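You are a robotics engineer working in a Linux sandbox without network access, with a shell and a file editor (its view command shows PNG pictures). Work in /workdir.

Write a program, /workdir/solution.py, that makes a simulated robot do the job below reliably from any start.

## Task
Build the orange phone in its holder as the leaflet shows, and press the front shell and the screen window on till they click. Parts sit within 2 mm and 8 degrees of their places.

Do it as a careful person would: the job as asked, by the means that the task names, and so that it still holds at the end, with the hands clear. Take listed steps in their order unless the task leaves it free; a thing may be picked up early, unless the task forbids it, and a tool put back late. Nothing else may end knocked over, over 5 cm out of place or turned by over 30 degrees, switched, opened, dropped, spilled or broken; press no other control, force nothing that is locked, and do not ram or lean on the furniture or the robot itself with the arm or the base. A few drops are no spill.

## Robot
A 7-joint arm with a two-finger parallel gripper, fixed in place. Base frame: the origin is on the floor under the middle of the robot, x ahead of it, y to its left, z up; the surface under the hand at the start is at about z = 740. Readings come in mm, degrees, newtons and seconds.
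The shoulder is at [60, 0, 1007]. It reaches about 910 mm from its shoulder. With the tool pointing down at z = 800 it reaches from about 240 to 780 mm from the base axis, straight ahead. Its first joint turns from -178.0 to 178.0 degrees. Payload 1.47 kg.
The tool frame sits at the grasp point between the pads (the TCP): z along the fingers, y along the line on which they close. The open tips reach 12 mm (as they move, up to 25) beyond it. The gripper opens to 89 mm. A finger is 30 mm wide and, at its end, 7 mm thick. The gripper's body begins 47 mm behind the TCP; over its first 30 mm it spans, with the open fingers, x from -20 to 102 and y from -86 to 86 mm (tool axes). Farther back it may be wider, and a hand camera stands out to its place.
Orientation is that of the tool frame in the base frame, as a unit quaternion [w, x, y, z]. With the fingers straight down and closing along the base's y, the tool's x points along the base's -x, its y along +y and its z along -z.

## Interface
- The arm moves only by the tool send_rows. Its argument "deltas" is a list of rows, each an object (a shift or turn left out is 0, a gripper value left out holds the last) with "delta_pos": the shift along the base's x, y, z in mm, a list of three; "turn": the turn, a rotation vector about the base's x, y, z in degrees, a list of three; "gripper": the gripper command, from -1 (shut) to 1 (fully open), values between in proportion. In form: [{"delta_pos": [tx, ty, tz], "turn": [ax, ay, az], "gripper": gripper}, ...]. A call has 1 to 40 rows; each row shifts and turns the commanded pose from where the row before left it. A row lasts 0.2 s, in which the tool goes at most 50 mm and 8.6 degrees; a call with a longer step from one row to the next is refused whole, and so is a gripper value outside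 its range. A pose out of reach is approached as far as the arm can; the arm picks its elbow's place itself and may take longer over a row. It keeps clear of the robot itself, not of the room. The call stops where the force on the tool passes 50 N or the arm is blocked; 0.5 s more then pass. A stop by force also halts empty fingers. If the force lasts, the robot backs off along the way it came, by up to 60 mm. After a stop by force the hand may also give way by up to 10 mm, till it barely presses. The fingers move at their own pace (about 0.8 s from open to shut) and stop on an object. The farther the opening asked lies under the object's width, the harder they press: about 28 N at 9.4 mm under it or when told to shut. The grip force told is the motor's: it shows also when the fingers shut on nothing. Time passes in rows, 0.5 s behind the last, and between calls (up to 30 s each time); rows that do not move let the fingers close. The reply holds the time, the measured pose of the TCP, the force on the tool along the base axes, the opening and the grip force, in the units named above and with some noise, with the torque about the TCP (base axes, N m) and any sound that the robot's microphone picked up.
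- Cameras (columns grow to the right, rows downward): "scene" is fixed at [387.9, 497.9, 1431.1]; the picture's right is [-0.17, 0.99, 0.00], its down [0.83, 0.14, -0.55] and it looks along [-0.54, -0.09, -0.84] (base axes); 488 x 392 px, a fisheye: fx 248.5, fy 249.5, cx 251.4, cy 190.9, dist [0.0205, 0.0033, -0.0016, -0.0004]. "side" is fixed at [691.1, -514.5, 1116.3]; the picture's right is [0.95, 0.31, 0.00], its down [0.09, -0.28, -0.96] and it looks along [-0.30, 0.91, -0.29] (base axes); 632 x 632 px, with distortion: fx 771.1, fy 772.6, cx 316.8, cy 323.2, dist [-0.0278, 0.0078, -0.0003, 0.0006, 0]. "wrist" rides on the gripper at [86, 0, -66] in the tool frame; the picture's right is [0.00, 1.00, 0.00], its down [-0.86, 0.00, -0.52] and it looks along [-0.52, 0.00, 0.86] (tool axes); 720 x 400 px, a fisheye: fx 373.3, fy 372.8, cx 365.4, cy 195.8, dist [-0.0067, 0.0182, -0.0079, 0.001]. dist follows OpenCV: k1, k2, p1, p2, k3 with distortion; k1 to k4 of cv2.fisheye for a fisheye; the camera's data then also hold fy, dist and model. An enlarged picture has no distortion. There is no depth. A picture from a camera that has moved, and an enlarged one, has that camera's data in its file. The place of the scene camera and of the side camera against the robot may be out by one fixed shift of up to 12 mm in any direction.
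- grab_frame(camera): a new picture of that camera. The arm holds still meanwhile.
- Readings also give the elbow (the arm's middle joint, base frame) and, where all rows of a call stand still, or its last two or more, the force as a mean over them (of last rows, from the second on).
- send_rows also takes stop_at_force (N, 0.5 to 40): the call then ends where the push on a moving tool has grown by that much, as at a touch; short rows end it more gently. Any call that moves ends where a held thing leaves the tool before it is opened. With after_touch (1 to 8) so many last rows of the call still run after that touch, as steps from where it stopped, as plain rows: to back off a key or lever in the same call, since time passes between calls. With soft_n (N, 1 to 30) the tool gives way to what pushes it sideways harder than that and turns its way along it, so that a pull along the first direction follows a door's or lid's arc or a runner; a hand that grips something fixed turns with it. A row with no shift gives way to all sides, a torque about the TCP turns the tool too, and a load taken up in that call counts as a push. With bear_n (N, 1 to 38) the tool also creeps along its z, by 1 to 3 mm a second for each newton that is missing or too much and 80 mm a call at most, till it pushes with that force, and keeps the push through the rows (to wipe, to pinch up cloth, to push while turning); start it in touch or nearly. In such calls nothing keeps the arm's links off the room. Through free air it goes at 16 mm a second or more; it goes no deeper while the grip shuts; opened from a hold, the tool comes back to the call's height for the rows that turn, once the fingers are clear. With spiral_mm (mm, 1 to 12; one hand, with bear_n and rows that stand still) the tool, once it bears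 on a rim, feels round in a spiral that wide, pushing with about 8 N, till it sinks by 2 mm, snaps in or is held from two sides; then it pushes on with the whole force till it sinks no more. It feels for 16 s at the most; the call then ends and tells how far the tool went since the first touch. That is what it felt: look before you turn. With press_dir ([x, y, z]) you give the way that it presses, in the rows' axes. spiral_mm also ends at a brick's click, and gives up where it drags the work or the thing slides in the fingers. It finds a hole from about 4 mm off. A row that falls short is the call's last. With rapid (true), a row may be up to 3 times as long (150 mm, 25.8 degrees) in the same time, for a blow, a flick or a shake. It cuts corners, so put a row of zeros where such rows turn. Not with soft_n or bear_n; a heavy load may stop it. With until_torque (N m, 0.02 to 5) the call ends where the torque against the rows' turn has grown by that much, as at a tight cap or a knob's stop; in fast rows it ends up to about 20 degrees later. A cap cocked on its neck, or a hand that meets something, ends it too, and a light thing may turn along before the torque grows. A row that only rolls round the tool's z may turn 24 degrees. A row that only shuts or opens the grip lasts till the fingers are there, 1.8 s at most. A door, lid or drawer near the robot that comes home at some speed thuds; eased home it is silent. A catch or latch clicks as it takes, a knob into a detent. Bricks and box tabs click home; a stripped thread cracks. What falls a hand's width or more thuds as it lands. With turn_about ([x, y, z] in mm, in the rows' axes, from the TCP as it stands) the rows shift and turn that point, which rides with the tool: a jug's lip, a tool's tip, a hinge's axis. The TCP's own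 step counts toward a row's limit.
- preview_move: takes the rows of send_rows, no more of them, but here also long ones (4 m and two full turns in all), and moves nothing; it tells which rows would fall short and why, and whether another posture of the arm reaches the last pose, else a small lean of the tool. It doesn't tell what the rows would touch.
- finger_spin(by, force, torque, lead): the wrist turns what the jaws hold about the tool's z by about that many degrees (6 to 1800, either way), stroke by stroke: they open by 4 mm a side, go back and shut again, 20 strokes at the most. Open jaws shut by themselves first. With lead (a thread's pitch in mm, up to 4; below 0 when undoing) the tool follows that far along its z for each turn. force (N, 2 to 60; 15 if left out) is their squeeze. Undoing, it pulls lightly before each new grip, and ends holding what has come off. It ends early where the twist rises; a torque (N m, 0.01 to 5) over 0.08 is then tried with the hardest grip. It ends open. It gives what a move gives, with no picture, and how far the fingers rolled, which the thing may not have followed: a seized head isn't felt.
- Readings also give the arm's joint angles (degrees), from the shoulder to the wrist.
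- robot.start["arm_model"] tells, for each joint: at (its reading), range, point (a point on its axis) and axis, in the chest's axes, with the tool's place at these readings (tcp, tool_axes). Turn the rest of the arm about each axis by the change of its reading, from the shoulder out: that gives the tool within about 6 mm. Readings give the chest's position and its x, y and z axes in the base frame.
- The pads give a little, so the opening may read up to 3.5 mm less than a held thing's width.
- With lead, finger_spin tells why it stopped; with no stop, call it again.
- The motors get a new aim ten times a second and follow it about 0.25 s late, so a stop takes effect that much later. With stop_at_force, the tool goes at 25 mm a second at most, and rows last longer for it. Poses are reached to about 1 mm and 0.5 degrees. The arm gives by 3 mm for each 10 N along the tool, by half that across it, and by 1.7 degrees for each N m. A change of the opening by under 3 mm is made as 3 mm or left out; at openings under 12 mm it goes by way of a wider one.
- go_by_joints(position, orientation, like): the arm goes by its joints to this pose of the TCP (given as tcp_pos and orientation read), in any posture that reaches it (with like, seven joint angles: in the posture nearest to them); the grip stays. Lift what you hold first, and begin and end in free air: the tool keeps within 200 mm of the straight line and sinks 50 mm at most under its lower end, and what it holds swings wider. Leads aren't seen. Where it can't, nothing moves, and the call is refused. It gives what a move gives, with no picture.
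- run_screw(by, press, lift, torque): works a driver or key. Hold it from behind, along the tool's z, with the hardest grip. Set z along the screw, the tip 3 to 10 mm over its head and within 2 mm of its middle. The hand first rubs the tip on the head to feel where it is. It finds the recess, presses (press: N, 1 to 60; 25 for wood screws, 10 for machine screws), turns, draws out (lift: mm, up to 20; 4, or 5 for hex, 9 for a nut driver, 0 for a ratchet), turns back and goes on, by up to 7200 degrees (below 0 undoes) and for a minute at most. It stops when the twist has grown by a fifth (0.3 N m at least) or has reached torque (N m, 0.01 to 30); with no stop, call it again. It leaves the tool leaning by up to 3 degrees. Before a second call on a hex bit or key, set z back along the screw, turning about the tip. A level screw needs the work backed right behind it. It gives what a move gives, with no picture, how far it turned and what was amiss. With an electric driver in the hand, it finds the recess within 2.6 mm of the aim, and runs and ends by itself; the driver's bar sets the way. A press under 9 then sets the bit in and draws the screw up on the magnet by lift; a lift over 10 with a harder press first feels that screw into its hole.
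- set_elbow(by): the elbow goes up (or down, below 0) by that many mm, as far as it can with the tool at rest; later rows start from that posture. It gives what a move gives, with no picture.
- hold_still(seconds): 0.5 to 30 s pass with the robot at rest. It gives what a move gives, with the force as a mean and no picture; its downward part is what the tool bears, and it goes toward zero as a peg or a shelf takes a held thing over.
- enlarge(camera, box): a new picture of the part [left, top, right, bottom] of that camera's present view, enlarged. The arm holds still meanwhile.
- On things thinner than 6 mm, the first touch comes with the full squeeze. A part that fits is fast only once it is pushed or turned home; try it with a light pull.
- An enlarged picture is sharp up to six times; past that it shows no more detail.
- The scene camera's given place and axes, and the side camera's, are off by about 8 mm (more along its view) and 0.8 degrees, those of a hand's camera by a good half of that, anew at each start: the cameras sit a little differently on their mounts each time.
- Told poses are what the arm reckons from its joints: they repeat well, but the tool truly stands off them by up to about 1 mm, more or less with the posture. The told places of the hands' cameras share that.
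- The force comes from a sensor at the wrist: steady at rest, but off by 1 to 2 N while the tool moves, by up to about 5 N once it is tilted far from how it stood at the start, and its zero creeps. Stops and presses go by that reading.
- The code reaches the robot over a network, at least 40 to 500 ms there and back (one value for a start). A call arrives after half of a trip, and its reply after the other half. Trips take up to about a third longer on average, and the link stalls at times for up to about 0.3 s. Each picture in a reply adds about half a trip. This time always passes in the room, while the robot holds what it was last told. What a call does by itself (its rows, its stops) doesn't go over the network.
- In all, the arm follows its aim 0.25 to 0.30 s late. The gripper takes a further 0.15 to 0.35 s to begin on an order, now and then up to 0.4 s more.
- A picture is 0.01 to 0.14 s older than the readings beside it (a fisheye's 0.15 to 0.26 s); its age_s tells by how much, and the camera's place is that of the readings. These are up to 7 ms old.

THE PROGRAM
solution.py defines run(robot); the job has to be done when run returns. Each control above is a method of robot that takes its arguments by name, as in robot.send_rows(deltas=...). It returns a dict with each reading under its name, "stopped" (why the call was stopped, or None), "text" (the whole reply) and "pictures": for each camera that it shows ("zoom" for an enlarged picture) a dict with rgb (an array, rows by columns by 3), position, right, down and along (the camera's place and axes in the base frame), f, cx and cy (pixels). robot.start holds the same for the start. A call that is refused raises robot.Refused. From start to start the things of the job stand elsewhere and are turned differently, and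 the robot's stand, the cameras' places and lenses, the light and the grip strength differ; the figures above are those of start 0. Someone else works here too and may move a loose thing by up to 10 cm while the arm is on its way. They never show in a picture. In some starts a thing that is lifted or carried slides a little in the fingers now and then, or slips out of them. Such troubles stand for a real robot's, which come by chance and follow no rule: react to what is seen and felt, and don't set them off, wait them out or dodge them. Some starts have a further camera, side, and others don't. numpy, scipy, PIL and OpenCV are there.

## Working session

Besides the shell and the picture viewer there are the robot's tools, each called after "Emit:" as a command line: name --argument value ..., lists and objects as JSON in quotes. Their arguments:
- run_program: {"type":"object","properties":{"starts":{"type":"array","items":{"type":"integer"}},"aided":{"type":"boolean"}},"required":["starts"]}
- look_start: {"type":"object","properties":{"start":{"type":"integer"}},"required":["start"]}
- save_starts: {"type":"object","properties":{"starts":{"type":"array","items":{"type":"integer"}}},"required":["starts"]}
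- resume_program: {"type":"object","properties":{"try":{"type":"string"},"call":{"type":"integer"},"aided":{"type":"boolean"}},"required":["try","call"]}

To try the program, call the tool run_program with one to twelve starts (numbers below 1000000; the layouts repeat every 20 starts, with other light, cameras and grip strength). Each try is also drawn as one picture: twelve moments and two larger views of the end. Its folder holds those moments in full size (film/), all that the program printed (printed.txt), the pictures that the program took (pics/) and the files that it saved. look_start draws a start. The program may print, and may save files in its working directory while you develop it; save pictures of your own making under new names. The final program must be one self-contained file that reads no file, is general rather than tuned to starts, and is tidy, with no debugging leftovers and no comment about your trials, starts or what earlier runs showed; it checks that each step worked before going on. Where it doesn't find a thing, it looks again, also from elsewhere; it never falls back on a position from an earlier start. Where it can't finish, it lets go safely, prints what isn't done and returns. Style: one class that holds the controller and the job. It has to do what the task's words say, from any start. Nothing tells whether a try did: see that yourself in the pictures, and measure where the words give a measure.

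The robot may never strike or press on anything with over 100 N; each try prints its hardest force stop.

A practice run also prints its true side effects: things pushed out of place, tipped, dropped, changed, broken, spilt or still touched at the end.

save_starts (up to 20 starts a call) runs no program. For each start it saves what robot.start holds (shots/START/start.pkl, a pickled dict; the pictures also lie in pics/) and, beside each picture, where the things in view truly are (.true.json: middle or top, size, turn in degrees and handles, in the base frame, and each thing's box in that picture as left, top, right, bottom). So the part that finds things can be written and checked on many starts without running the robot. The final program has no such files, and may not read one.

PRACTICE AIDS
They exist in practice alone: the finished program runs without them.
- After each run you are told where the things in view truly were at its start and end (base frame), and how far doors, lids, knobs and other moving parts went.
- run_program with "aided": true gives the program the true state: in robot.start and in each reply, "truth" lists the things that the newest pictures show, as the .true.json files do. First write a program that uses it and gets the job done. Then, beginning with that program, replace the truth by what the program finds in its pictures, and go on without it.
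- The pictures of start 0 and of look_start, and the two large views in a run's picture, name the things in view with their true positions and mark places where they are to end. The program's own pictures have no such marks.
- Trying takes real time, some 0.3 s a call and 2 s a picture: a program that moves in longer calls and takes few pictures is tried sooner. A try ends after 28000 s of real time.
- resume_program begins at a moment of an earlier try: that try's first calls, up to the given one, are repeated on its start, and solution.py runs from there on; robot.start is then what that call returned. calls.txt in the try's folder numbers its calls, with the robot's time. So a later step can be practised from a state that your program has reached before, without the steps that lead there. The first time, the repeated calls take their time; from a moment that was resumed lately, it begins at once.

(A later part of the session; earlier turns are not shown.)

```bash
cd /workdir/src && cat b_core.py
```

```text
class PhoneBuilder:
    """Finds the holder and the parts with the wrist camera, and fits the parts by sight and by feel."""

    def __init__(self, robot):
        self.robot = robot
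        self.reply = robot.start
        self.aim = self.tool()
        self.lens = robot.start['pictures']['wrist']
        self.mount = inverse(self.aim) @ self.told_camera(self.lens)
        self.hand_eye = self.mount
        self.balance = np.ones(3, np.float32)
        self.opening = self.reply['opening']
        self.elbow_side = 1
        self.clicked = False
        self.felt_bias = 0
        self.holder = None
        self.fitted = {}
        self.homes = {}
        self.loose = {}
        self.overviews = []
        self.before = []
        self.held = None
        self.width = 0

    # Moving

    def tool(self):
        w, x, y, z = self.reply['orientation']
        return pose(self.reply['tcp_pos'], Rotation.from_quat([x, y, z, w]).as_rotvec(degrees=True))

    def force(self):
        return np.array(self.reply['contact_force'], float)

    def rows(self, start, goal, step):
        shift, turn = goal[:3, 3] - start[:3, 3], turn_of(goal @ inverse(start))
        count = int(max(1, np.ceil(np.linalg.norm(shift) / step), np.ceil(np.linalg.norm(turn) / 8)))
        return [{'delta_pos': (shift / count).tolist(), 'turn': (turn / count).tolist()}] * count

    def move(self, *legs, opening=None, settle=0, **options):
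        """Goes through legs of (pose, mm a row). Returns whether it got to the end unstopped."""
        rows, goal = [], self.aim
        for target, step in legs:
            rows, goal = rows + self.rows(goal, target, step), target
        rows += [{}] * settle
        if opening is not None:
            self.opening = opening
            rows = [{**row, 'gripper': float(np.clip(opening / 44.5 - 1, -1, 1))} for row in rows or [{}]]
        for first in range(0, len(rows), 40):
            self.reply = self.robot.send_rows(deltas=rows[first:first + 40], **options)
            for sound in re.findall('snap|click|pop', self.reply.get('heard', '')):
                self.clicked = sound != 'pop'
            if self.reply['stopped']:
                self.aim = self.tool()
                return False
        # The arm lands off its aim, partly by chance and partly for good; the aim takes over the lasting part.
        miss, load = inverse(goal) @ self.tool(), np.linalg.norm(self.force())
        astray = np.linalg.norm(miss[:3, 3]) > 4 + load
        share = 1 if astray else .4 if legs and load < 2.5 else 0
        self.aim = goal @ pose(share * miss[:3, 3], share * turn_of(miss))
        return not astray

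    def kinematics(self, joints):
        """The tool's pose at these joint angles, the joints' axes and places, and the Jacobian."""
        model, chest = self.robot.start['arm_model'], self.robot.start['chest position']
        link, axes, points = pose(chest), [], []
        for axis, point, turn in zip(np.array(model['axis']), np.array(model['point']), joints - model['at']):
            axes.append(link[:3, :3] @ axis)
            points.append(apply(link, point))
            link = link @ pose(point, axis * turn)
            link[:3, 3] -= link[:3, :3] @ point
        tool = link @ np.r_[np.c_[np.transpose(model['tool_axes']), model['tcp']], [[0, 0, 0, 1]]]
        return tool, np.array(axes), points, np.r_[np.cross(axes, tool[:3, 3] - points).T / 300, np.transpose(axes)]

    def posture(self, goal, swivel=40):
        """Joint angles for a pose, or None. The elbow is swung to one side, away from the arm's singular postures."""
        swivel, bearing = swivel * self.elbow_side, bearing_of(goal)
        joints = (np.array([bearing, 45, 0, 120, 0, 40, bearing - yaw_of(goal)])
                  + np.sign(swivel) * np.array([55, 0, -60, 0, 70, 0, -55]))
        limits = np.array(self.robot.start['arm_model']['range'])
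        for _ in range(40):
            tool, axes, points, jacobian = self.kinematics(joints)
            miss = np.r_[(goal[:3, 3] - tool[:3, 3]) / 300, np.radians(turn_of(goal @ inverse(tool))),
                         -.3 * (np.sin(np.radians(swivel)) + axes[3, 2])]
            if np.linalg.norm(miss) < 2e-3:
                joints[6] = (joints[6] + 180) % 360 - 180
                free = (joints > limits[:, 0] + JOINT_MARGINS).all() and (joints < limits[:, 1] - JOINT_MARGINS).all()
                at_mast = points[2][0] < -50 and points[2][1] > 0
                return joints if free and not at_mast and np.linalg.svd(jacobian, compute_uv=False)[-1] > .12 else None
            slope = np.r_[jacobian, [np.r_[.3 * np.cross(axes[:3], axes[3])[:, 2], np.zeros(4)]]]
            step = np.degrees(np.linalg.solve(slope.T @ slope + 1e-3 * np.eye(7), slope.T @ miss))
            joints = joints + step / max(1, abs(step).max() / 15)
        return None

    def swing(self, goal):
        """Goes to a pose in free air by the joints, into the planned posture."""
        x, y, z, w = Rotation.from_matrix(goal[:3, :3]).as_quat()
        for swivel in (40, 25, 10, -25):
            joints = self.posture(goal, swivel)
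            if joints is None:
                continue
            try:
                self.reply = self.robot.go_by_joints(position=goal[:3, 3].tolist(), orientation=[w, x, y, z],
                                                     like=joints.tolist())
            except self.robot.Refused:
                continue
            self.aim = self.tool() if self.reply['stopped'] else goal
            return not self.reply['stopped']
        return False

    def route(self, start, goal, step):
        """Legs from one pose to another, with the hand turning the way that its last joint allows."""
        ends = [self.posture(start), self.posture(goal)]
        roll = 0 if any(joints is None for joints in ends) else ends[0][6] - ends[1][6]
        if abs(roll) < 140:
            return [(start, step), (goal, step)]
        halfway = pose((start[:3, 3] + goal[:3, 3]) / 2, (0, 0, roll / 2)) @ shifted(start, -start[:3, 3])
        return [(start, step), (halfway, step), (goal, step)]

    def travel(self, goal, opening=None):
        """Takes the empty hand over the work to a pose, and sets the elbow right if it has wandered."""
        def raised(tool, height):
            return shifted(tool, (0, 0, max(0, height - tool[2, 3])))

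        def go():
            return self.move(*self.route(raised(self.aim, TABLE + 62), raised(goal, TABLE + 62), 40), (goal, 12),
                             opening=opening, settle=7)

        if self.aim[2, 3] < TABLE + 55:
            self.move((raised(self.aim, TABLE + 62), 12))
        planned = self.posture(self.aim)
        wandered = 0 if planned is None else abs(planned - self.reply['joint angles']).max()
        if wandered > 22:
            self.move((raised(self.aim, TABLE + 90 + wandered), 35))
            self.swing(self.aim)
        if go():
            return True
        self.move((raised(self.aim, TABLE + 200), 25))
        return self.swing(raised(goal, TABLE + 200)) and go()

    def land(self, goal):
        """Comes down slowly to a pose, again while the arm lands off it. Too low does less harm than too high."""
        for attempt in range(9):
            if not self.move((shifted(goal, (0, 0, 2)), 3), (goal, .5), settle=1):
                return False
            miss = self.tool()[:3, 3] - goal[:3, 3]
            if -.22 - .1 * attempt < miss[2] < .22 + .02 * attempt and np.linalg.norm(miss[:2]) < .66 + .12 * attempt:
                break
        return True

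    def touch(self, depth, fast=0):
        """Feels straight down by up to `depth`, the first `fast` mm quickly. Returns whether it met something."""
        start = self.aim
        if self.move((shifted(start, (0, 0, -fast)), 1.2), (shifted(start, (0, 0, -depth)), .5), stop_at_force=3):
            return False
        self.aim = shifted(start, (0, 0, self.tool()[2, 3] - start[2, 3]))
        return True

    def fingertip_height(self):
        reach = finger_reach(self.reply['opening'] if self.reply['opening'] > 1 else -2)
        return apply(self.tool(), [(x, 0, reach) for x in (-15, 15)])[:, 2].min()

    # Seeing

    @staticmethod
    def told_camera(picture):
        axes = Rotation.from_matrix(np.c_[picture['right'], picture['down'], picture['along']])
        return pose(picture['position'], axes.as_rotvec(degrees=True))

    def view_of(self, picture, field=200):
        tool = self.told_camera(picture) @ inverse(self.mount)
        return dict(image=picture['rgb'].astype(np.float32), tool=tool, camera=tool @ self.hand_eye,
                    centre=np.array([picture['cx'], picture['cy']]), field=field, balance=self.balance,
                    fingers=[(tool, finger_blocks(self.reply['opening']))],
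                    focal=np.array([picture['f'], picture.get('fy', picture['f'])]),
                    fisheye=picture['dist'] if picture.get('model') == 'fisheye' else None)

    def photo(self, points, margin=10):
        """An enlarged picture from the wrist that holds these points with a margin in mm."""
        lens = {**self.view_of(self.lens), 'camera': self.tool() @ self.hand_eye}
        limit = np.array(lens['image'].shape[1::-1])
        pixels = project(lens, points).reshape(-1, 2).clip(0, limit)
        pad = margin * lens['focal'][0] / np.linalg.norm(np.mean(points, 0) - lens['camera'][:3, 3])
        half = np.clip(np.ptp(pixels, axis=0).max() / 2 + pad, 62, limit.min() / 2)
        middle = np.clip((pixels.min(0) + pixels.max(0)) / 2, half, limit - half)
        reply = self.robot.enlarge(camera='wrist', box=np.r_[middle - half, middle + half].tolist())
        return self.view_of(reply['pictures']['zoom'])

    def corners(self, name, where):
        width, length, height = SIZES[name]
        return apply(where, [(x * width / 2, y * length / 2, z) for x in (-1, 1) for y in (-1, 1) for z in (0, height)])

    def viewpoint(self, point, yaw, lean, away):
        """The tool pose at which the camera looks straight at a point."""
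        tool = attitude(yaw, lean)
        camera = tool @ self.hand_eye
        return shifted(tool, np.asarray(point) - camera[:3, 2] * away - camera[:3, 3])

    def find_holder(self):
        """Looks from the start pose, then from lookouts round the robot, until it sees the holder."""
        view = self.view_of(self.lens, 450)
        start = bearing_of(self.aim)
        self.move((shifted(self.aim, (0, 0, max(0, 1100 - self.aim[2, 3]))), 40), opening=89)
        for bearing in sorted((-45, -15, 15, 45, 75), key=lambda b: abs(b - start)) + [None]:
            likeness, guess = spot(view, 'holder', range(-180, 0, 5), HOLDER_TOP)[0]
            where, found = fit(view, 'holder', guess, (10, 10, 1, .3, .3, 5), span=4, yaws=(-2, 0, 2))
            if likeness > .7 and found > .6:
                # The keypad end faces the robot.
                backward = where[:2, 1] @ where[:2, 3] < 0
                self.holder = pose((*where[:2, 3], HOLDER_TOP), (0, 0, yaw_of(where) + 180 * backward))
                return True
            if bearing is not None:
                self.swing(lookout(bearing))
                self.move(settle=5)
                view = self.view_of(self.robot.grab_frame(camera='wrist')['pictures']['wrist'], 450)
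        return False

    def calibrate(self):
        """Measures how the camera sits on the hand, from views of the holder and two touches on it."""
        # The elbow swings toward the robot's front, which keeps it off the mast behind.
        self.elbow_side = -1 if bearing_of(self.holder) > 0 else 1
        self.move((shifted(self.aim, (0, 0, max(0, 1100 - self.aim[2, 3]))), 40))
        self.swing(lookout(bearing_of(self.holder)))
        sights, touches = [], []

        def sight(span):
            view = self.photo(self.corners('holder', self.holder), 5)
            where, found = fit(view, 'holder', self.holder, (10, 10, 10, 2, 2, 2), view['fingers'], span, (-1, 0, 1))
            if found > .6:
                sights.append((view['tool'], inverse(view['camera']) @ where))
                self.solve_hand_eye(sights, touches)
            return found > .6

        for yaw, lean in ((0, 25), (60, 25), (0, 45), (-60, 20), (0, 5)):
            holder = self.holder
            tool = self.viewpoint(holder[:3, 3], yaw_of(holder) + yaw, lean, 190)
            if self.posture(tool) is not None and self.travel(tool):
                sight(9 if sights else 16)
        for lean in (0, 25):
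            tool = self.holder @ tip_at((0, -30, 0), 0, lean, -2)
            self.travel(shifted(tool, (0, 0, 4)), opening=0)
            if self.touch(9) and sight(3):
                touches.append(sights[-1][1])
                self.solve_hand_eye(sights, touches)
        return len(sights) >= 5 and len(touches) == 2

    def solve_hand_eye(self, sights, touches):
        marks = self.corners('holder', np.eye(4))[::2]
        tips = [(x, 0, finger_reach(-2)) for x in (-15, 15)]

        def poses(x):
            return self.mount @ pose(x[:3], x[3:6]), self.holder @ pose(x[6:9], (0, 0, x[9]))

        def misses(x):
            hand_eye, holder = poses(x)
            return np.concatenate(
                [(apply(tool @ hand_eye @ seen, marks) - apply(holder, marks)).ravel() for tool, seen in sights]
                + [[20 * apply(inverse(hand_eye @ seen), tips)[:, 2].min() for seen in touches], x[:3] / 20, x[3:6] / 4])

        self.hand_eye, self.holder = poses(least_squares(misses, np.zeros(10)).x)

    def look_down(self, point, away):
        """Takes the camera above a point, or as nearly above it as the arm can. Returns whether it got there."""
        tools = (self.viewpoint(point, yaw_of(self.holder) + yaw, lean, away) for yaw, lean in (
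            (0, 31), (0, 22), (0, 12), (180, 31), (-90, 31), (90, 31), (0, 0), (180, 15), (-90, 15), (90, 15)))
        return any(self.travel(tool, opening=89) for tool in tools if self.reaches(tool))

    def wide_photo(self):
        camera = self.tool() @ self.hand_eye
        view = self.photo(apply(camera, [(0, 0, 100)]), 100)
        return {**view, 'image': view['image'].astype(np.uint8), 'fitted': set(self.fitted)}

    def survey(self, places):
        """Takes overview pictures above these places in the holder's frame."""
        views = [self.wide_photo() for x, y in places if self.look_down(apply(self.holder, (x, y, 0)), 290)]
        for view in views:
            colours = view['image'][::4, ::4].reshape(-1, 3)
            mat = colours[is_mat(colours)]
            if len(mat) > 1000:
                view['balance'] = self.balance = (MAT / np.median(mat, axis=0)).astype(np.float32)
        return views
```

```bash
cd /workdir/src && sed -n 1,420p c_job.py
```

```text
    def candidates(self, name, views, turns):
        """Poses at which these overview pictures seem to show the part top up, as (score, pose), best first."""
        yaw, height = yaw_of(self.holder), MAT_TOP if name in UNPROPPED else POST_TOP
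        spots = [(likeness - abs((yaw_of(guess) - yaw + 180) % 360 - 180) / 2000, guess, view)
                 for view in views for likeness, guess in spot(view, name, yaw + np.array(turns), height)
                 if self.may_be(name, guess)]
        scored = []
        for likeness, guess, view in sorted(spots, key=lambda item: -item[0])[:24]:
            where, found = fit(view, name, guess, freedom(name, 3, 0, 4), span=1.5, yaws=(-3, 0, 3))
            scored.append((likeness + found / 2, where))
        scored.sort(key=lambda item: -item[0])
        return [(score, where) for i, (score, where) in enumerate(scored)
                if all(distance(where, better) > 8 for _, better in scored[:i])]

    def may_be(self, name, where):
        """Whether the part can lie here: in front of the leaflet, and not where its twin is."""
        twins = [self.place(other) if other in self.fitted else self.loose.get(other)
                 for other in STEPS if other != name and FACES[other] is FACES[name]]
        return ((inverse(self.holder) @ where)[1, 3] < LEAFLET_FOOT + 20
                and all(twin is None or distance(where, twin) > 5 for twin in twins))

    def take_stock(self):
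        """Finds the parts on the mats, with a second round of pictures if need be. Returns whether the work can begin."""
        for places in (LOOKOUTS, SPARE_LOOKOUTS):
            self.overviews += self.survey(places)
            for name in [name for name in STEPS if name not in self.homes]:
                turns = (-5, 0, 5) if places is LOOKOUTS and name not in UNPROPPED else any_turn(name)
                for score, where in self.candidates(name, self.overviews, [0] if is_round(name) else turns)[:1]:
                    if score > .8:
                        self.homes[name] = self.loose[name] = where
            if len(self.homes) == len(STEPS):
                break
        return 'housing' in self.homes

    def inspect(self, name):
        """Measures a part from two places, if it lies as expected. Returns its pose and the last picture, or None."""
        if name not in self.loose:
            return None
        where, eyes, points, top = self.loose[name], [], [], (0, 0, FACES[name][0]['height'])
        for aside, span in ((50, 8), (0, 4)):
            where = self.presented(name, where)
            grip = self.grip(name, where)
            if grip is None:
                return None
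            beside = sorted((where @ grip @ pose((0, side, 0)) for side in {aside, -aside}),
                            key=lambda tool: distance(tool, self.holder))
            tools = [shifted(tool, (0, 0, lift)) for tool in beside for lift in (20, 35, 50)]
            if not any(self.travel(tool, opening=89) for tool in tools if self.reaches(tool)):
                return None
            view = self.photo(self.corners(name, where), 14)
            if is_small(name):
                where, found = fit(view, name, where, freedom(name, 5, 0, 5), view['fingers'], span, (-8, -4, 0, 4, 8))
            else:
                where, found = fit_loosely(view, name, where, view['fingers'], span, (-8, -4, 0, 4, 8))
            if found < .5:
                return None
            eyes.append(view['camera'][:3, 3])
            points.append(apply(where, top))
        where = shifted(where, crossing(eyes, points) - points[-1])
        return (where, view) if abs(where[2, 3] - self.loose[name][2, 3]) < 3.2 else None

    def place(self, name):
        """Where the holder or a fitted part is."""
        return self.holder if name == 'holder' else self.seat(name) @ self.fitted[name]

    def seat(self, name):
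        base, place, _ = STEPS[name]
        return self.place(base) @ pose(place)

    def built(self, without):
        """The holder and what is in it, as solids."""
        return [(self.place(name), blocks_of(name)) for name in ['holder', *self.fitted] if name != without]

    def solids(self, view, without):
        """What may hide a thing in the holder from the camera."""
        return view['fingers'] + self.built(without)

    def see_base(self, name, where):
        """Measures the holder and what the part goes on, with the part at `where`. Returns the picture, or None."""
        view = self.photo(self.corners(name, self.seat(name)), 70)
        base, part = STEPS[name][0], [(where, blocks_of(name))]
        holder, found = fit(view, 'holder', self.holder, freedom('holder', 2, 1, 1), self.solids(view, 'holder') + part, 2.5)
        if found < .5:
            return None
        self.holder = holder
        if name not in PLAY:
            seen, found = fit(view, MARKS.get(base, base), self.place(base), freedom(base, 1, 0, .5),
                              self.solids(view, base) + part, 1)
            if found > (.7 if base in MARKS else .5):
                self.note(base, seen)
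        return view

    def note(self, name, where):
        """Records where a fitted part sits, within the play that it has."""
        offset, (shift, turn) = inverse(self.seat(name)) @ where, PLAY.get(name, (2, 8))
        self.fitted[name] = pose((*offset[:2, 3].clip(-shift, shift), 0), (0, 0, yaw_of(offset).clip(-turn, turn)))
        self.loose.pop(name, None)

    def see_held(self, name):
        """Measures how the part sits in the fingers."""
        view = self.photo(self.corners(name, self.tool() @ self.held))
        where, found = fit(view, name, view['tool'] @ self.held, freedom(name, 3, 0, 3 * (not is_small(name))), view['fingers'], 4)
        if not is_small(name):
            slid, found_slid = fit(view, name, where, freedom(name, 5, 5, 5, 8), view['fingers'], 2)
            change = inverse(where) @ slid
            if found_slid > found + .12 and (abs(change[2, 3]) > 2.5 or abs(turn_of(change)).max() > 3):
                where, found = slid, found_slid
        held = inverse(view['tool']) @ where
        if found > .3 and abs(held[1, 3]) < 1.5:
            self.held = held

    # Fitting a part

    def reaches(self, tool, opening=89):
        tips = [(15, side * (opening / 2 + 7), finger_reach(opening)) for side in (-1, 1)]
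        _, y, z = apply(inverse(self.holder) @ tool, HAND + tips).T
        return (y < LEAFLET_FOOT + LEAFLET_SLOPE * (z + HOLDER_TOP - TABLE)).all() and self.posture(tool) is not None

    def grip(self, name, where):
        """The tool's pose against the part, such that the arm reaches both the part and its seat."""
        yaws, leans, low, top, width = GRIPS[name]
        for yaw in yaws:
            for lean in leans:
                # The middle of the patch that the pads press on should lie at the middle of the part.
                slope = np.tan(np.radians(lean))
                back = 1 if is_round(name) else (top - low) * (1 / slope - slope) / 3 if lean else 0
                grip = tip_at(apply(pose(turn=(0, 0, yaw)), (0, -back, low)), yaw, lean, width)
                if all(self.reaches(place @ grip, width + 10) for place in (where, shifted(where, (0, 0, 20)), self.seat(name))):
                    return grip
        return None

    def presented(self, name, where):
        """A round part can be taken from any side; this turns its pose till the arm reaches it."""
        poses = (where @ pose(turn=(0, 0, turn)) for turn in TURNS if is_round(name))
        return next((turned for turned in poses if self.grip(name, turned) is not None), where)

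    def holds(self):
        return self.held is not None and -2.5 < self.reply['opening'] - self.width < 1.5

    def clear_height(self):
        """A height at which a part passes over everything on the mats and in the holder."""
        tops = [self.place(name)[2, 3] + max(block[5] for block in blocks_of(name)) for name in self.fitted]
        return max([POST_TOP + 9, *tops]) + 5

    def lift(self, height):
        self.move((shifted(self.aim, (0, 0, 3)), 1.5), (shifted(self.aim, (0, 0, max(5, height))), 6), settle=4)

    def pick(self, name, where, view):
        """Feels for the ground beside the part, which tells its height, then takes it. Returns whether it holds it."""
        grip, (_, _, low, _, width) = self.grip(name, where), GRIPS[name]
        if grip is None:
            return False
        self.move((shifted(where @ grip, (0, 0, 16)), 8), opening=max(width + 10, 18), settle=3)
        self.move((shifted(where @ grip, (0, 0, 9)), 4))
        touched, ground = self.touch(low + 22, fast=8), self.fingertip_height()
        gap = where[2, 3] - ground
        if touched and where[2, 2] > .999 and -2.5 < gap < 10:
            lower = gap - (POST_TOP - MAT_TOP) * (gap > 3.5)
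            where, _ = fit(view, name, shifted(where, (0, 0, -lower)), freedom(name, 3, 0, 3), view['fingers'], 2)
        goal = where @ grip
        blocked = ground + .3 - where[2, 3] - low
        if touched and blocked > 1.5 + 2 * (low < 0):
            return False
        self.land(shifted(goal, (0, 0, max(0, blocked) * touched)))
        self.move(opening=max(0, width - 10))
        # The closing fingers centre the part and square it up.
        off = inverse(self.tool()) @ goal
        self.held, self.width = pose(off[:3, 3] * (1, 0, 1), turn_of(off) * (0, 1, 0)) @ inverse(grip), width
        if self.holds():
            self.lift(self.clear_height() - where[2, 3])
        return self.holds()

    def insert(self, name):
        """Carries the part to its seat and sets it down till it goes in. Returns whether it got there."""
        _, place, entry = STEPS[name]
        depth, tip = entry - place[2], TIPPED.get(name, 0)
        dip = SIZES[name][1] / 2 * np.sin(np.radians(abs(tip)))
        down = depth - .8 if depth < 3.2 else 2.5 if name in CLICKING else 1.2

        def above(height, offset=(0, 0)):
            return self.seat(name) @ pose((*offset, height + dip), (tip, 0, 0)) @ inverse(self.held)

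        def miss():
            return (inverse(self.seat(name)) @ self.tool() @ self.held)[:3, 3] - (0, 0, dip)

        del self.loose[name]
        self.see_held(name)
        over = above(self.clear_height() - self.seat(name)[2, 3])
        if not self.holds() or not self.move(*self.route(self.aim, over, 12), settle=5) or not self.holds():
            return False
        self.see_held(name)
        self.see_base(name, self.tool() @ self.held)
        self.move((above(depth + 4), 4), settle=1)
        levels = []
        for attempt in range(12):
            offset = .12 * max(0, attempt - 2) ** .8 * np.array([np.cos(2.4 * attempt), np.sin(2.4 * attempt)])
            for again in range(5):
                self.move((above(depth + 3, offset), 3), (above(depth + 1.5, offset), .5), settle=1)
                if not self.holds():
                    return False
                if abs(miss()[:2] - offset).max() < .3 + .05 * again:
                    break
            self.touch(1.5 + (1.5 if is_small(name) or name == 'cell' else depth + 1.5))
            if (not is_small(name) or name == 'call keys') and name != 'window' and miss()[2] > down - .5:
                self.rub(np.zeros(3), 1.8)
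            levels.append(miss()[2])
            sunk, aside = depth - levels[-1], abs(miss()[:2]).max()
            if name == 'window':
                done = aside < .25 + .02 * attempt
            elif name in PLAY:
                done = levels[-1] < down and aside < .55 + .1 * attempt or attempt > 2 and aside < .3
            else:
                done = (sunk > .8 or sunk > .25 and aside < .45 or max(levels) - levels[-1] > 1.2 and aside < .6
                        or attempt > (4 if is_small(name) else 1) and aside < .25)
            if done or attempt == 11:
                break
            self.move((shifted(self.aim, (0, 0, max(3, sunk + 2))), 1.5), settle=3)
            if not self.holds():
                break
            self.see_held(name)
            self.see_base(name, self.tool() @ self.held)
        for _ in range(4 * (name in WIDE)):
            sunk = self.place('housing')[2, 3] + 6.3 - self.fingertip_height()
            if sunk < 0:
                break
            self.move((shifted(self.aim, (0, 0, self.tool()[2, 3] - self.aim[2, 3] + sunk + .3)), .7), settle=2)
        return True

    def set_down(self):
        """Lowers what the hand holds till it rests on something."""
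        height = self.fingertip_height() - TABLE
        return self.touch(height + 6, fast=max(0, height - 22))

    def release(self, room=4):
        """Opens the fingers a little if they hold something, and rises."""
        if self.holds():
            sprung = self.tool()[2, 3] - self.aim[2, 3]
            if sprung > .8:
                self.move((shifted(self.aim, (0, 0, sprung - .4)), 1))
        if self.held is not None and self.reply['opening'] > 1:
            self.move(opening=max(self.reply['opening'] + 1.5 + room, 13))
        self.held = None
        self.move((shifted(self.aim, (0, 0, 4)), 2), (shifted(self.aim, (0, 0, 18)), 7))

    def press(self):
        """Pushes down harder and harder, giving way sideways, till just past the click or to a limit of force."""
        zero = self.force() * (1, 1, 0)
        for _ in range(18):
            push, last = self.force() - zero, self.clicked
            spare = (30 if last else 42) - np.linalg.norm(self.force())
            step = (*np.clip(.3 * push[:2], -1.5, 1.5), -min(2.5, spare / 4))
            if spare < 2 or not self.move((shifted(self.aim, step), .6)) or last:
                break

    def feel(self, tip, point):
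        """Comes down on a point from just above it. Returns how far above it the fingertips met something."""
        self.move((tip, 3), settle=1)
        return self.fingertip_height() - point[2] if self.touch(self.fingertip_height() - point[2] + 4) else -np.inf

    def rub(self, toward, push=1.):
        """With a fingertip on a part, drags it by a shift and then round in a small circle, so that it drops in."""
        start = shifted(self.aim, (0, 0, -push))
        angles = np.linspace(0, 3 * np.pi, 13)
        ring = [toward + .8 * np.array([np.cos(angle), np.sin(angle), 0]) for angle in angles]
        self.move(*[(shifted(start, shift), .7) for shift in (0 * toward, toward, *ring, toward)])

    def see_seated(self, view, name):
        """Fits a part at its seat. Returns its pose and the share of its outline that was found."""
        return fit(view, MARKS.get(name, name), self.seat(name), freedom(name, 3, 0, 5), self.solids(view, name), 3, (-4, 0, 4))

    def check(self, name):
        """Looks at the part in its seat and feels whether it is down; rubs it in or presses it home as needed."""
        point, flat = FEEL_AT.get(name, (0, 0, SIZES[name][2])), name in FELT_FLAT
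        looks = [tip_at(point, 0, lean, -2) for lean in (30, 25, 20, 10, 0)]
        look = next((tip for tip in looks if self.reaches(self.seat(name) @ tip)), looks[-1])
        tip = looks[-1] if flat else look
        for attempt in range(6 if name in CLICKING else 4):
            self.travel(shifted(self.seat(name) @ look, (0, 0, 14)), opening=89)
            view = self.see_base(name, self.seat(name))
            if view is None:
                return False
            if is_small(name):
                view = self.photo(self.corners(name, self.seat(name)), 14)
            where, found = self.see_seated(view, name)
            if found < .4:
                if name not in CLICKING:
                    return False
                where = self.seat(name)
            self.loose[name], aside = where, abs(inverse(self.seat(name)) @ where)[:2, 3].max()
            self.move((shifted(self.seat(name) @ tip, (0, 0, 12)), 4), opening=0, settle=5)
            over = shifted(self.seat(name) @ tip, (0, 0, 7 if name in ('board', 'shell') else 4))
            top = apply(self.seat(name), point) + (0, 0, self.felt_bias * flat)
            proud = self.feel(over, top)
            there = proud > -1.6
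            if name in CLICKING and there and proud < 2.4 and not self.clicked:
                self.press()
                proud = self.feel(over, top)
            if name in CLICKING:
                sits = there and (self.clicked and proud < 1.8 or attempt > 2 and proud < .5)
            else:
                sits = there and proud < (.85 if flat else .75) and aside < 1.3
            if sits:
                self.note(name, where)
                # The parts that are felt with the fingers upright serve as each other's gauge.
                self.felt_bias += proud * (flat and name not in CLICKING)
            elif there:
                self.rub(self.seat(name)[:3, 3] - where[:3, 3])
            self.move((shifted(self.tool(), (0, 0, 16)), 4))
            if sits or not there:
                return sits
        return False

    # Getting a stray part back

    def note_way(self, start, end):
        """Takes a picture of the stretch that a part is about to be carried over, to find it by if it falls."""
        self.before = self.survey([apply(inverse(self.holder), (start[:3, 3] + end[:3, 3]) / 2)[:2]])

    def relief(self, name, points):
        """The height of whatever, apart from the part itself, stands under these points."""
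        heights, on_mat = np.full(len(points), TABLE), np.c_[points[:, :2], np.full(len(points), MAT_TOP)]
        for view in self.overviews + self.before:
            pixels = project(view, on_mat)
            heights[in_picture(view, pixels, 0) & is_mat(sample(view['image'], pixels[None])[0])] = MAT_TOP
        solids = self.built(name) + [(where, blocks_of(other)) for other, where in self.loose.items() if other != name]
        for other, home in self.homes.items():
            width, length, _ = SIZES[other]
            solids.append((home, [(0, 0, width + 8, length + 8, 0, MAT_TOP - home[2, 3]), (0, 0, .8 * width, .8 * length, 0, 0)]))
        for where, blocks in solids:
            local = apply(inverse(where), points)[:, :2]
            for x, y, width, length, _, top in blocks:
                under = (abs(local - (x, y)) < (width / 2 + .3, length / 2 + .3)).all(1)
                heights[under] = np.maximum(heights[under], where[2, 3] + top)
        return heights

    def resting(self, name, where, eye):
        """Slides a pose along the line of sight from an eye to where the part would rest on what is there."""
        top = apply(where, (0, 0, SIZES[name][2]))
        for height in np.arange(HOLDER_TOP + 22, TABLE - 1, -1):
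            point = ground_point(eye, top - eye, height + SIZES[name][2])
            if height <= self.relief(name, point[None])[0]:
                break
        return shifted(where, point - top)

    def examine(self, name, guess, span):
        """Looks at a stray part from above and from beside that. Returns its look and its pose, or None."""
        if not self.may_be(name, guess) or not self.look_down(guess[:3, 3], 170 if is_small(name) else 200):
            return None
        view = self.photo(self.corners(name, guess), 45)
        score, look, where = recognise(view, name, guess, view['fingers'], span)
        if score < (.5 if is_small(name) else .56) or not self.may_be(name, where):
            return None
        top = (0, 0, FACES[look][0]['height'])
        eyes, points = [view['camera'][:3, 3]], [apply(where, top)]
        tools = [shifted(self.aim, side * self.aim[:3, 1]) for side in (45, -45)]
        if any(self.travel(tool) for tool in tools if self.reaches(tool)):
            view = self.photo(self.corners(name, where), 45)
            other, found = fit(view, look, where, freedom(look, 5, 0, 2), view['fingers'], 3)
            if found > .5:
                where = shifted(where, crossing([*eyes, view['camera'][:3, 3]], [*points, apply(other, top)]) - points[0])
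        on_post = any(distance(where, home) < 4 for home in self.homes.values())
        if on_post and look[1] != 'top' and apply(where, top)[2] < POST_TOP + 1.5:
            return None
        gap = where[2, 3] - self.relief(name, where[None, :3, 3])[0]
        if abs(gap) < 2.5 and where[2, 2] > .996:
            where = pose(where[:3, 3] - (0, 0, gap), (0, 0, yaw_of(where)))
        return look, where

    def leads(self, name):
        """Guesses at where a stray part is, each with its uncertainty: from its last place, then from new pictures."""
        if name in self.loose:
            yield self.loose[name], 8
        home = self.homes.get(name, self.holder)
        for before in self.before + sorted(self.overviews, key=lambda view: distance(view['camera'], home)):
            if not self.travel(before['tool'], opening=89):
                continue
            view = self.wide_photo()
            eye, height = view['camera'][:3, 3], SIZES[name][2]
            changes = [pose(point - (0, 0, height), (0, 0, yaw_of(self.holder)))
                       for point in arrivals(before, view, name) if before['fitted'] == view['fitted']
                       or (abs(apply(inverse(self.holder), point)[:2]) > (32, 71)).any()]
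            for guess in [guess for guess in changes if self.may_be(name, guess)][:4 if is_small(name) else 2]:
                yield self.resting(name, guess, eye), 3.5
            for score, guess in self.candidates(name, [view], any_turn(name))[:2]:
                if score > (.8 if is_small(name) else .6):
                    yield self.resting(name, guess, eye), 3.5

    def bench(self, name):
        """Where a stray part is laid down: a large one where it lay at first, a small one where the housing lay."""
        if is_small(name):
            return self.homes['housing'] @ pose((0, -35, 0))
        return self.homes.get(name, self.homes['housing'])

    def fingers_clear(self, name, tool, *openings):
        """How far the fingers would have to rise from this pose to be clear of what stands round a stray part."""
        fingers = apply(tool, np.concatenate([finger_points(opening) for opening in openings]))
        return max(0, (self.relief(name, fingers) + .3 - fingers[:, 2]).max())

    def free_grips(self, look, where, bite, rolls=False):
        """Ways to take a stray part by at least `bite` mm, as (tool pose against it, width, roll), best first."""
        name, (across, along, top) = look[0], SIZES[look]
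        top = GRIPS[name][3] if look[1] == 'top' else top
        low, options = min(.5, top - 3.5), []
        ways = [(yaw, lean, end) for lean in (20, 32, 45, 10) for yaw in range(0, 360, 15)
                for end in ((0,) if is_small(name) else (0, -.36, .36))]
        for yaw, lean, end in [(0, ROLL[0], 0), *ways] if rolls else ways:
            sine, cosine = abs(np.sin(np.radians(yaw))), abs(np.cos(np.radians(yaw)))
            width = across if is_round(look) else across * cosine + along * sine
            slant = width - (across if is_round(look) or cosine > sine else along)
            if width < 70 and slant < 8:
                point = apply(pose(turn=(0, 0, yaw)), (0, end * (along if cosine > sine else across), low))
                tool = where @ tip_at(point, yaw, lean, width)
                rise = self.fingers_clear(name, tool, width + 1, width + 8)
                if top - low - rise > bite:
                    cost = 2 * max(0, low + rise + 2.3 - top) + .3 * max(1.5, rise) + min(abs(slant), 2) + 3 * abs(end)
                    options.append((round(cost, 1), shifted(tool, (0, 0, rise)), width, lean))
        for _, tool, width, lean in sorted(options, key=lambda option: option[0]):
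            if self.reaches(tool, width + 8) and self.reaches(shifted(tool, (0, 0, 30)), width + 8):
                yield inverse(where) @ tool, width, (ROLL[0] - ROLL[1]) * (lean == ROLL[0])
```

```bash
cd /workdir/src && sed -n 420,580p c_job.py; sed -n 283,325p a_head.py
```

```text
                yield inverse(where) @ tool, width, (ROLL[0] - ROLL[1]) * (lean == ROLL[0])

    def slides(self, look, where):
        """Shifts along the ground that bring a stray part to where it can be taken, shortest first."""
        name, (across, along, _) = look[0], SIZES[look]
        under = apply(where, [(x, y, 0) for x in np.linspace(1 - across / 2, across / 2 - 1, 12)
                              for y in np.linspace(1 - along / 2, along / 2 - 1, 12)])
        level = self.relief(name, where[None, :3, 3])[0]
        ways = [apply(pose(turn=(0, 0, yaw_of(self.holder) + angle)), (1, 0, 0)) for angle in range(0, 360, 45)]

        def bumps(shift):
            return (self.relief(name, under + shift) > level + 1).sum()

        def borne(shift):
            return self.relief(name, where[None, :3, 3] + shift)[0] > level - 1

        for far in range(8, 45 if is_small(name) else 120, 4):
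            ways = [way for way in ways if bumps(far * way) <= bumps(0) and borne((far + 2) * way)]
            for way in ways:
                if all(any(self.free_grips(look, shifted(where, mm * way), FIRM_BITE)) for mm in (far - 3, far)):
                    yield far * way

    def drag(self, look, where):
        """Slides a stray part under a fingertip to where it can be taken. Returns whether it found a way to."""
        name, top = look[0], apply(where, (0, 0, SIZES[look][2]))
        tips = [tip_at(top, yaw_of(self.holder) + turn, lean, -2) for lean in (30, 45, 58, 15) for turn in TURNS]
        for shift in islice(self.slides(look, where), 4):
            for tip in tips:
                tools = tip, shifted(tip, shift / 2), shifted(tip, shift)
                if (all(self.reaches(tool, 0) and not self.fingers_clear(name, tool, -2) for tool in tools)
                        and self.travel(shifted(tip, (0, 0, 9)), opening=0)):
                    if self.touch(12, fast=4):
                        start = shifted(self.aim, (0, 0, -1.2))
                        self.move((start, .6), (shifted(start, shift), 2), settle=2)
                        self.loose[name] = shifted(where, shift)
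                    self.release()
                    return True
        return False

    def laying(self, look, grip, roll):
        """The tool's pose for laying a stray part on the bench, turned so that it can be taken again, or None."""
        name, tools = look[0], []
        for turn in TURNS:
            where = self.bench(name) @ pose(turn=(0, 0, turn))
            tool = where @ pose((0, 0, 3), (-roll, 0, 0)) @ grip
            if self.reaches(tool) and self.reaches(shifted(tool, (0, 0, 30))):
                if look[1] == 'top' and self.grip(name, where) is not None:
                    return tool
                if look[1] != 'top' and all(self.reaches(where @ tip_at((0, 0, 15), yaw, ROLL[0], 10)) for yaw in (-12, 12)):
                    return tool
                tools.append(tool)
        return tools[0] if tools else None

    def rescue(self, look, where, skip):
        """Takes a stray part to the bench, or rolls it over if it lies there already but not top up."""
        name, top = look[0], SIZES[look][2]
        self.loose[name] = where
        self.note_way(where, self.bench(name))
        if (skip % 3 == 2 or not any(self.free_grips(look, where, FIRM_BITE))) and self.drag(look, where):
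            return
        rolls = look[1] != 'top' and distance(where, self.bench(name)) < 25
        options = [(grip, width, goal) for grip, width, roll in islice(self.free_grips(look, where, .5, rolls), 5)
                   for goal in [self.laying(look, grip, roll)] if goal is not None]
        for grip, width, goal in (options[skip:] + options[:skip])[:3]:
            if not self.travel(shifted(where @ grip, (0, 0, top + 8)), opening=max(width + 7, 14)):
                continue
            self.touch(top + 9.5, fast=5)
            if self.fingertip_height() > self.corners(look, where)[:, 2].max() - .5:
                continue
            # The fingers grow a little longer as they close.
            lowest = self.tool()[2, 3] + .3 + max(0, finger_reach(width) - finger_reach(width + 7))
            self.land(shifted(where @ grip, (0, 0, max(0, lowest - (where @ grip)[2, 3]))))
            self.move(opening=max(0, width - 14))
            self.held, self.width = inverse(self.tool()) @ where, self.reply['opening'] + 1
            if max(1.5, width - 7) < self.reply['opening'] < width + 4:
                self.lift(self.clear_height() + 8 - where[2, 3])
                self.move(*self.route(self.aim, shifted(goal, (0, 0, self.clear_height() + 5 - self.bench(name)[2, 3])), 12))
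                del self.loose[name]
                if self.holds():
                    self.set_down()
                    laid = self.tool() @ self.held
                    self.loose[name] = pose((*laid[:2, 3], self.bench(name)[2, 3]), (0, 0, yaw_of(laid)))
            self.release()
            return

    def recover(self, name):
        """Finds a part that isn't where it should be, and seats it or lays it out afresh. Returns whether it did."""
        checked, moves, stuck, last = False, 0, 0, None
        for _ in range(10):
            sight = next(filter(None, (self.examine(name, guess, span) for guess, span in self.leads(name))), None)
            if sight is None:
                return False
            look, where = sight
            if look[1] == 'top':
                offset = inverse(self.seat(name)) @ where
                if not checked and abs(offset[:3, 3]).max() < 3.5 and abs(yaw_of(offset)) < 12:
                    checked = True
                    if self.check(name):
                        return True
                    continue
                where = self.presented(name, where)
                if moves and distance(where, self.bench(name)) < 25 and self.grip(name, where) is not None:
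                    self.loose[name] = pose((*where[:2, 3], self.bench(name)[2, 3]), (0, 0, yaw_of(where)))
                    return True
            stuck = stuck + 1 if last is not None and last[0] == look and distance(where, last[1]) < 2 else 0
            self.rescue(look, where, stuck)
            moves, last = moves + 1, sight
        return False

    # The job

    def review(self, cover):
        """Looks over the parts that are about to be covered. Returns whether all still sit."""
        if cover not in COVERED or not self.look_down(self.holder[:3, 3], 200):
            return True
        view = self.photo(self.corners('housing', self.place('housing')))
        for name in [name for name in self.fitted if STEPS[name][0] == COVERED[cover] and name not in PLAY]:
            where, found = self.see_seated(view, name)
            if (found < .4 or distance(where, self.seat(name)) > 1.6) and not self.check(name):
                del self.fitted[name]
                self.recover(name)
                return False
        return True

    def assemble(self, name):
        """One try at bringing a part to its seat. Returns whether the part is seated or at hand for another try."""
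        self.clicked = False
        self.note_way(self.loose.get(name, self.holder), self.seat(name))
        sight = self.inspect(name)
        if sight is not None:
            arrived = self.pick(name, *sight) and self.insert(name)
            if self.holds() and not arrived:
                self.set_down()
            self.release(2 if name in WIDE else 4)
            if arrived and self.check(name):
                return True
        return self.recover(name) or self.recover(name)

    def build(self):
        """Does the job and says what is left undone."""
        try:
            if self.find_holder() and (self.calibrate() or self.calibrate()) and self.take_stock():
                self.finish()
        except self.robot.Refused as refusal:
            print('The robot refused a call:', refusal)
        if self.holds():
            self.set_down()
            self.release()
        self.move((shifted(self.aim, (0, 0, 90)), 15), settle=3)
        if len(self.fitted) < len(STEPS):
            print('Not fitted:', ', '.join(name for name in STEPS if name not in self.fitted))

    def finish(self):
        tries = dict.fromkeys(STEPS, 0)
        while len(self.fitted) < len(STEPS):
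            name = next(name for name in STEPS if name not in self.fitted)
            tries[name] += 1
            if tries[name] > ATTEMPTS or self.review(name) and not self.assemble(name):
                break
    return BLOCKS.get(name, [(0, 0, width, length, 0, height)])


def finger_blocks(opening):
    tip = finger_reach(opening)
    return [block for s in (-1, 1) for block in ((0, s * (opening / 2 + 3.5), 30, 7, tip - 22, tip),
                                                 (0, s * (opening / 2 + 14), 34, 28, -47, tip - 22))]


def finger_points(opening):
    """Points on the ends of the fingers and on the sides that a leaning hand turns down."""
    points = []
    for _, middle, width, thickness, root, end in finger_blocks(opening):
        section = ([(-width / 2, z) for z in np.arange(root, end, 2)]
                   + [(x, end) for x in np.arange(-width / 2, width / 2 + 1, 2)])
        points += [(x, middle + y, z) for y in np.linspace(-thickness / 2, thickness / 2, int(thickness / 1.7)) for x, z in section]
    return np.array(points)


def outline_of(name):
    """Samples along a part's outlines. Columns: x, y, normal (2), far height, near height, cue (3), inner."""
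    spacing = np.clip(max(SIZES[name]) / 20, .7, 2.5)
    rows = []
    for f in FACES[name]:
        if f['cue'] is None:
            continue
        if f['length']:
            samples = []
            for nx, ny in ((0, 1), (1, 0), (0, -1), (-1, 0)):
                half = (f['width'] if ny else f['length']) / 2 - f['corner']
                for t in np.linspace(-half, half, int(2 * half / spacing) + 2):
                    samples.append((nx * f['width'] / 2 + t * ny, ny * f['length'] / 2 + t * nx, nx, ny))
        else:
            angles = np.linspace(0, 2 * np.pi, max(12, int(np.pi * f['width'] / spacing)), endpoint=False)
            samples = [(np.cos(a) * f['width'] / 2, np.sin(a) * f['width'] / 2, np.cos(a), np.sin(a)) for a in angles]
        inner = bool(rows)
        rows += [(x + f['x'], y + f['y'], nx, ny, f['height'], f['foot'], *f['cue'], inner) for x, y, nx, ny in samples]
    return np.array(rows)


def template_of(name, grain):
    """The part from above on its ground, at `grain` mm a pixel."""
    fine = 4 / grain
```

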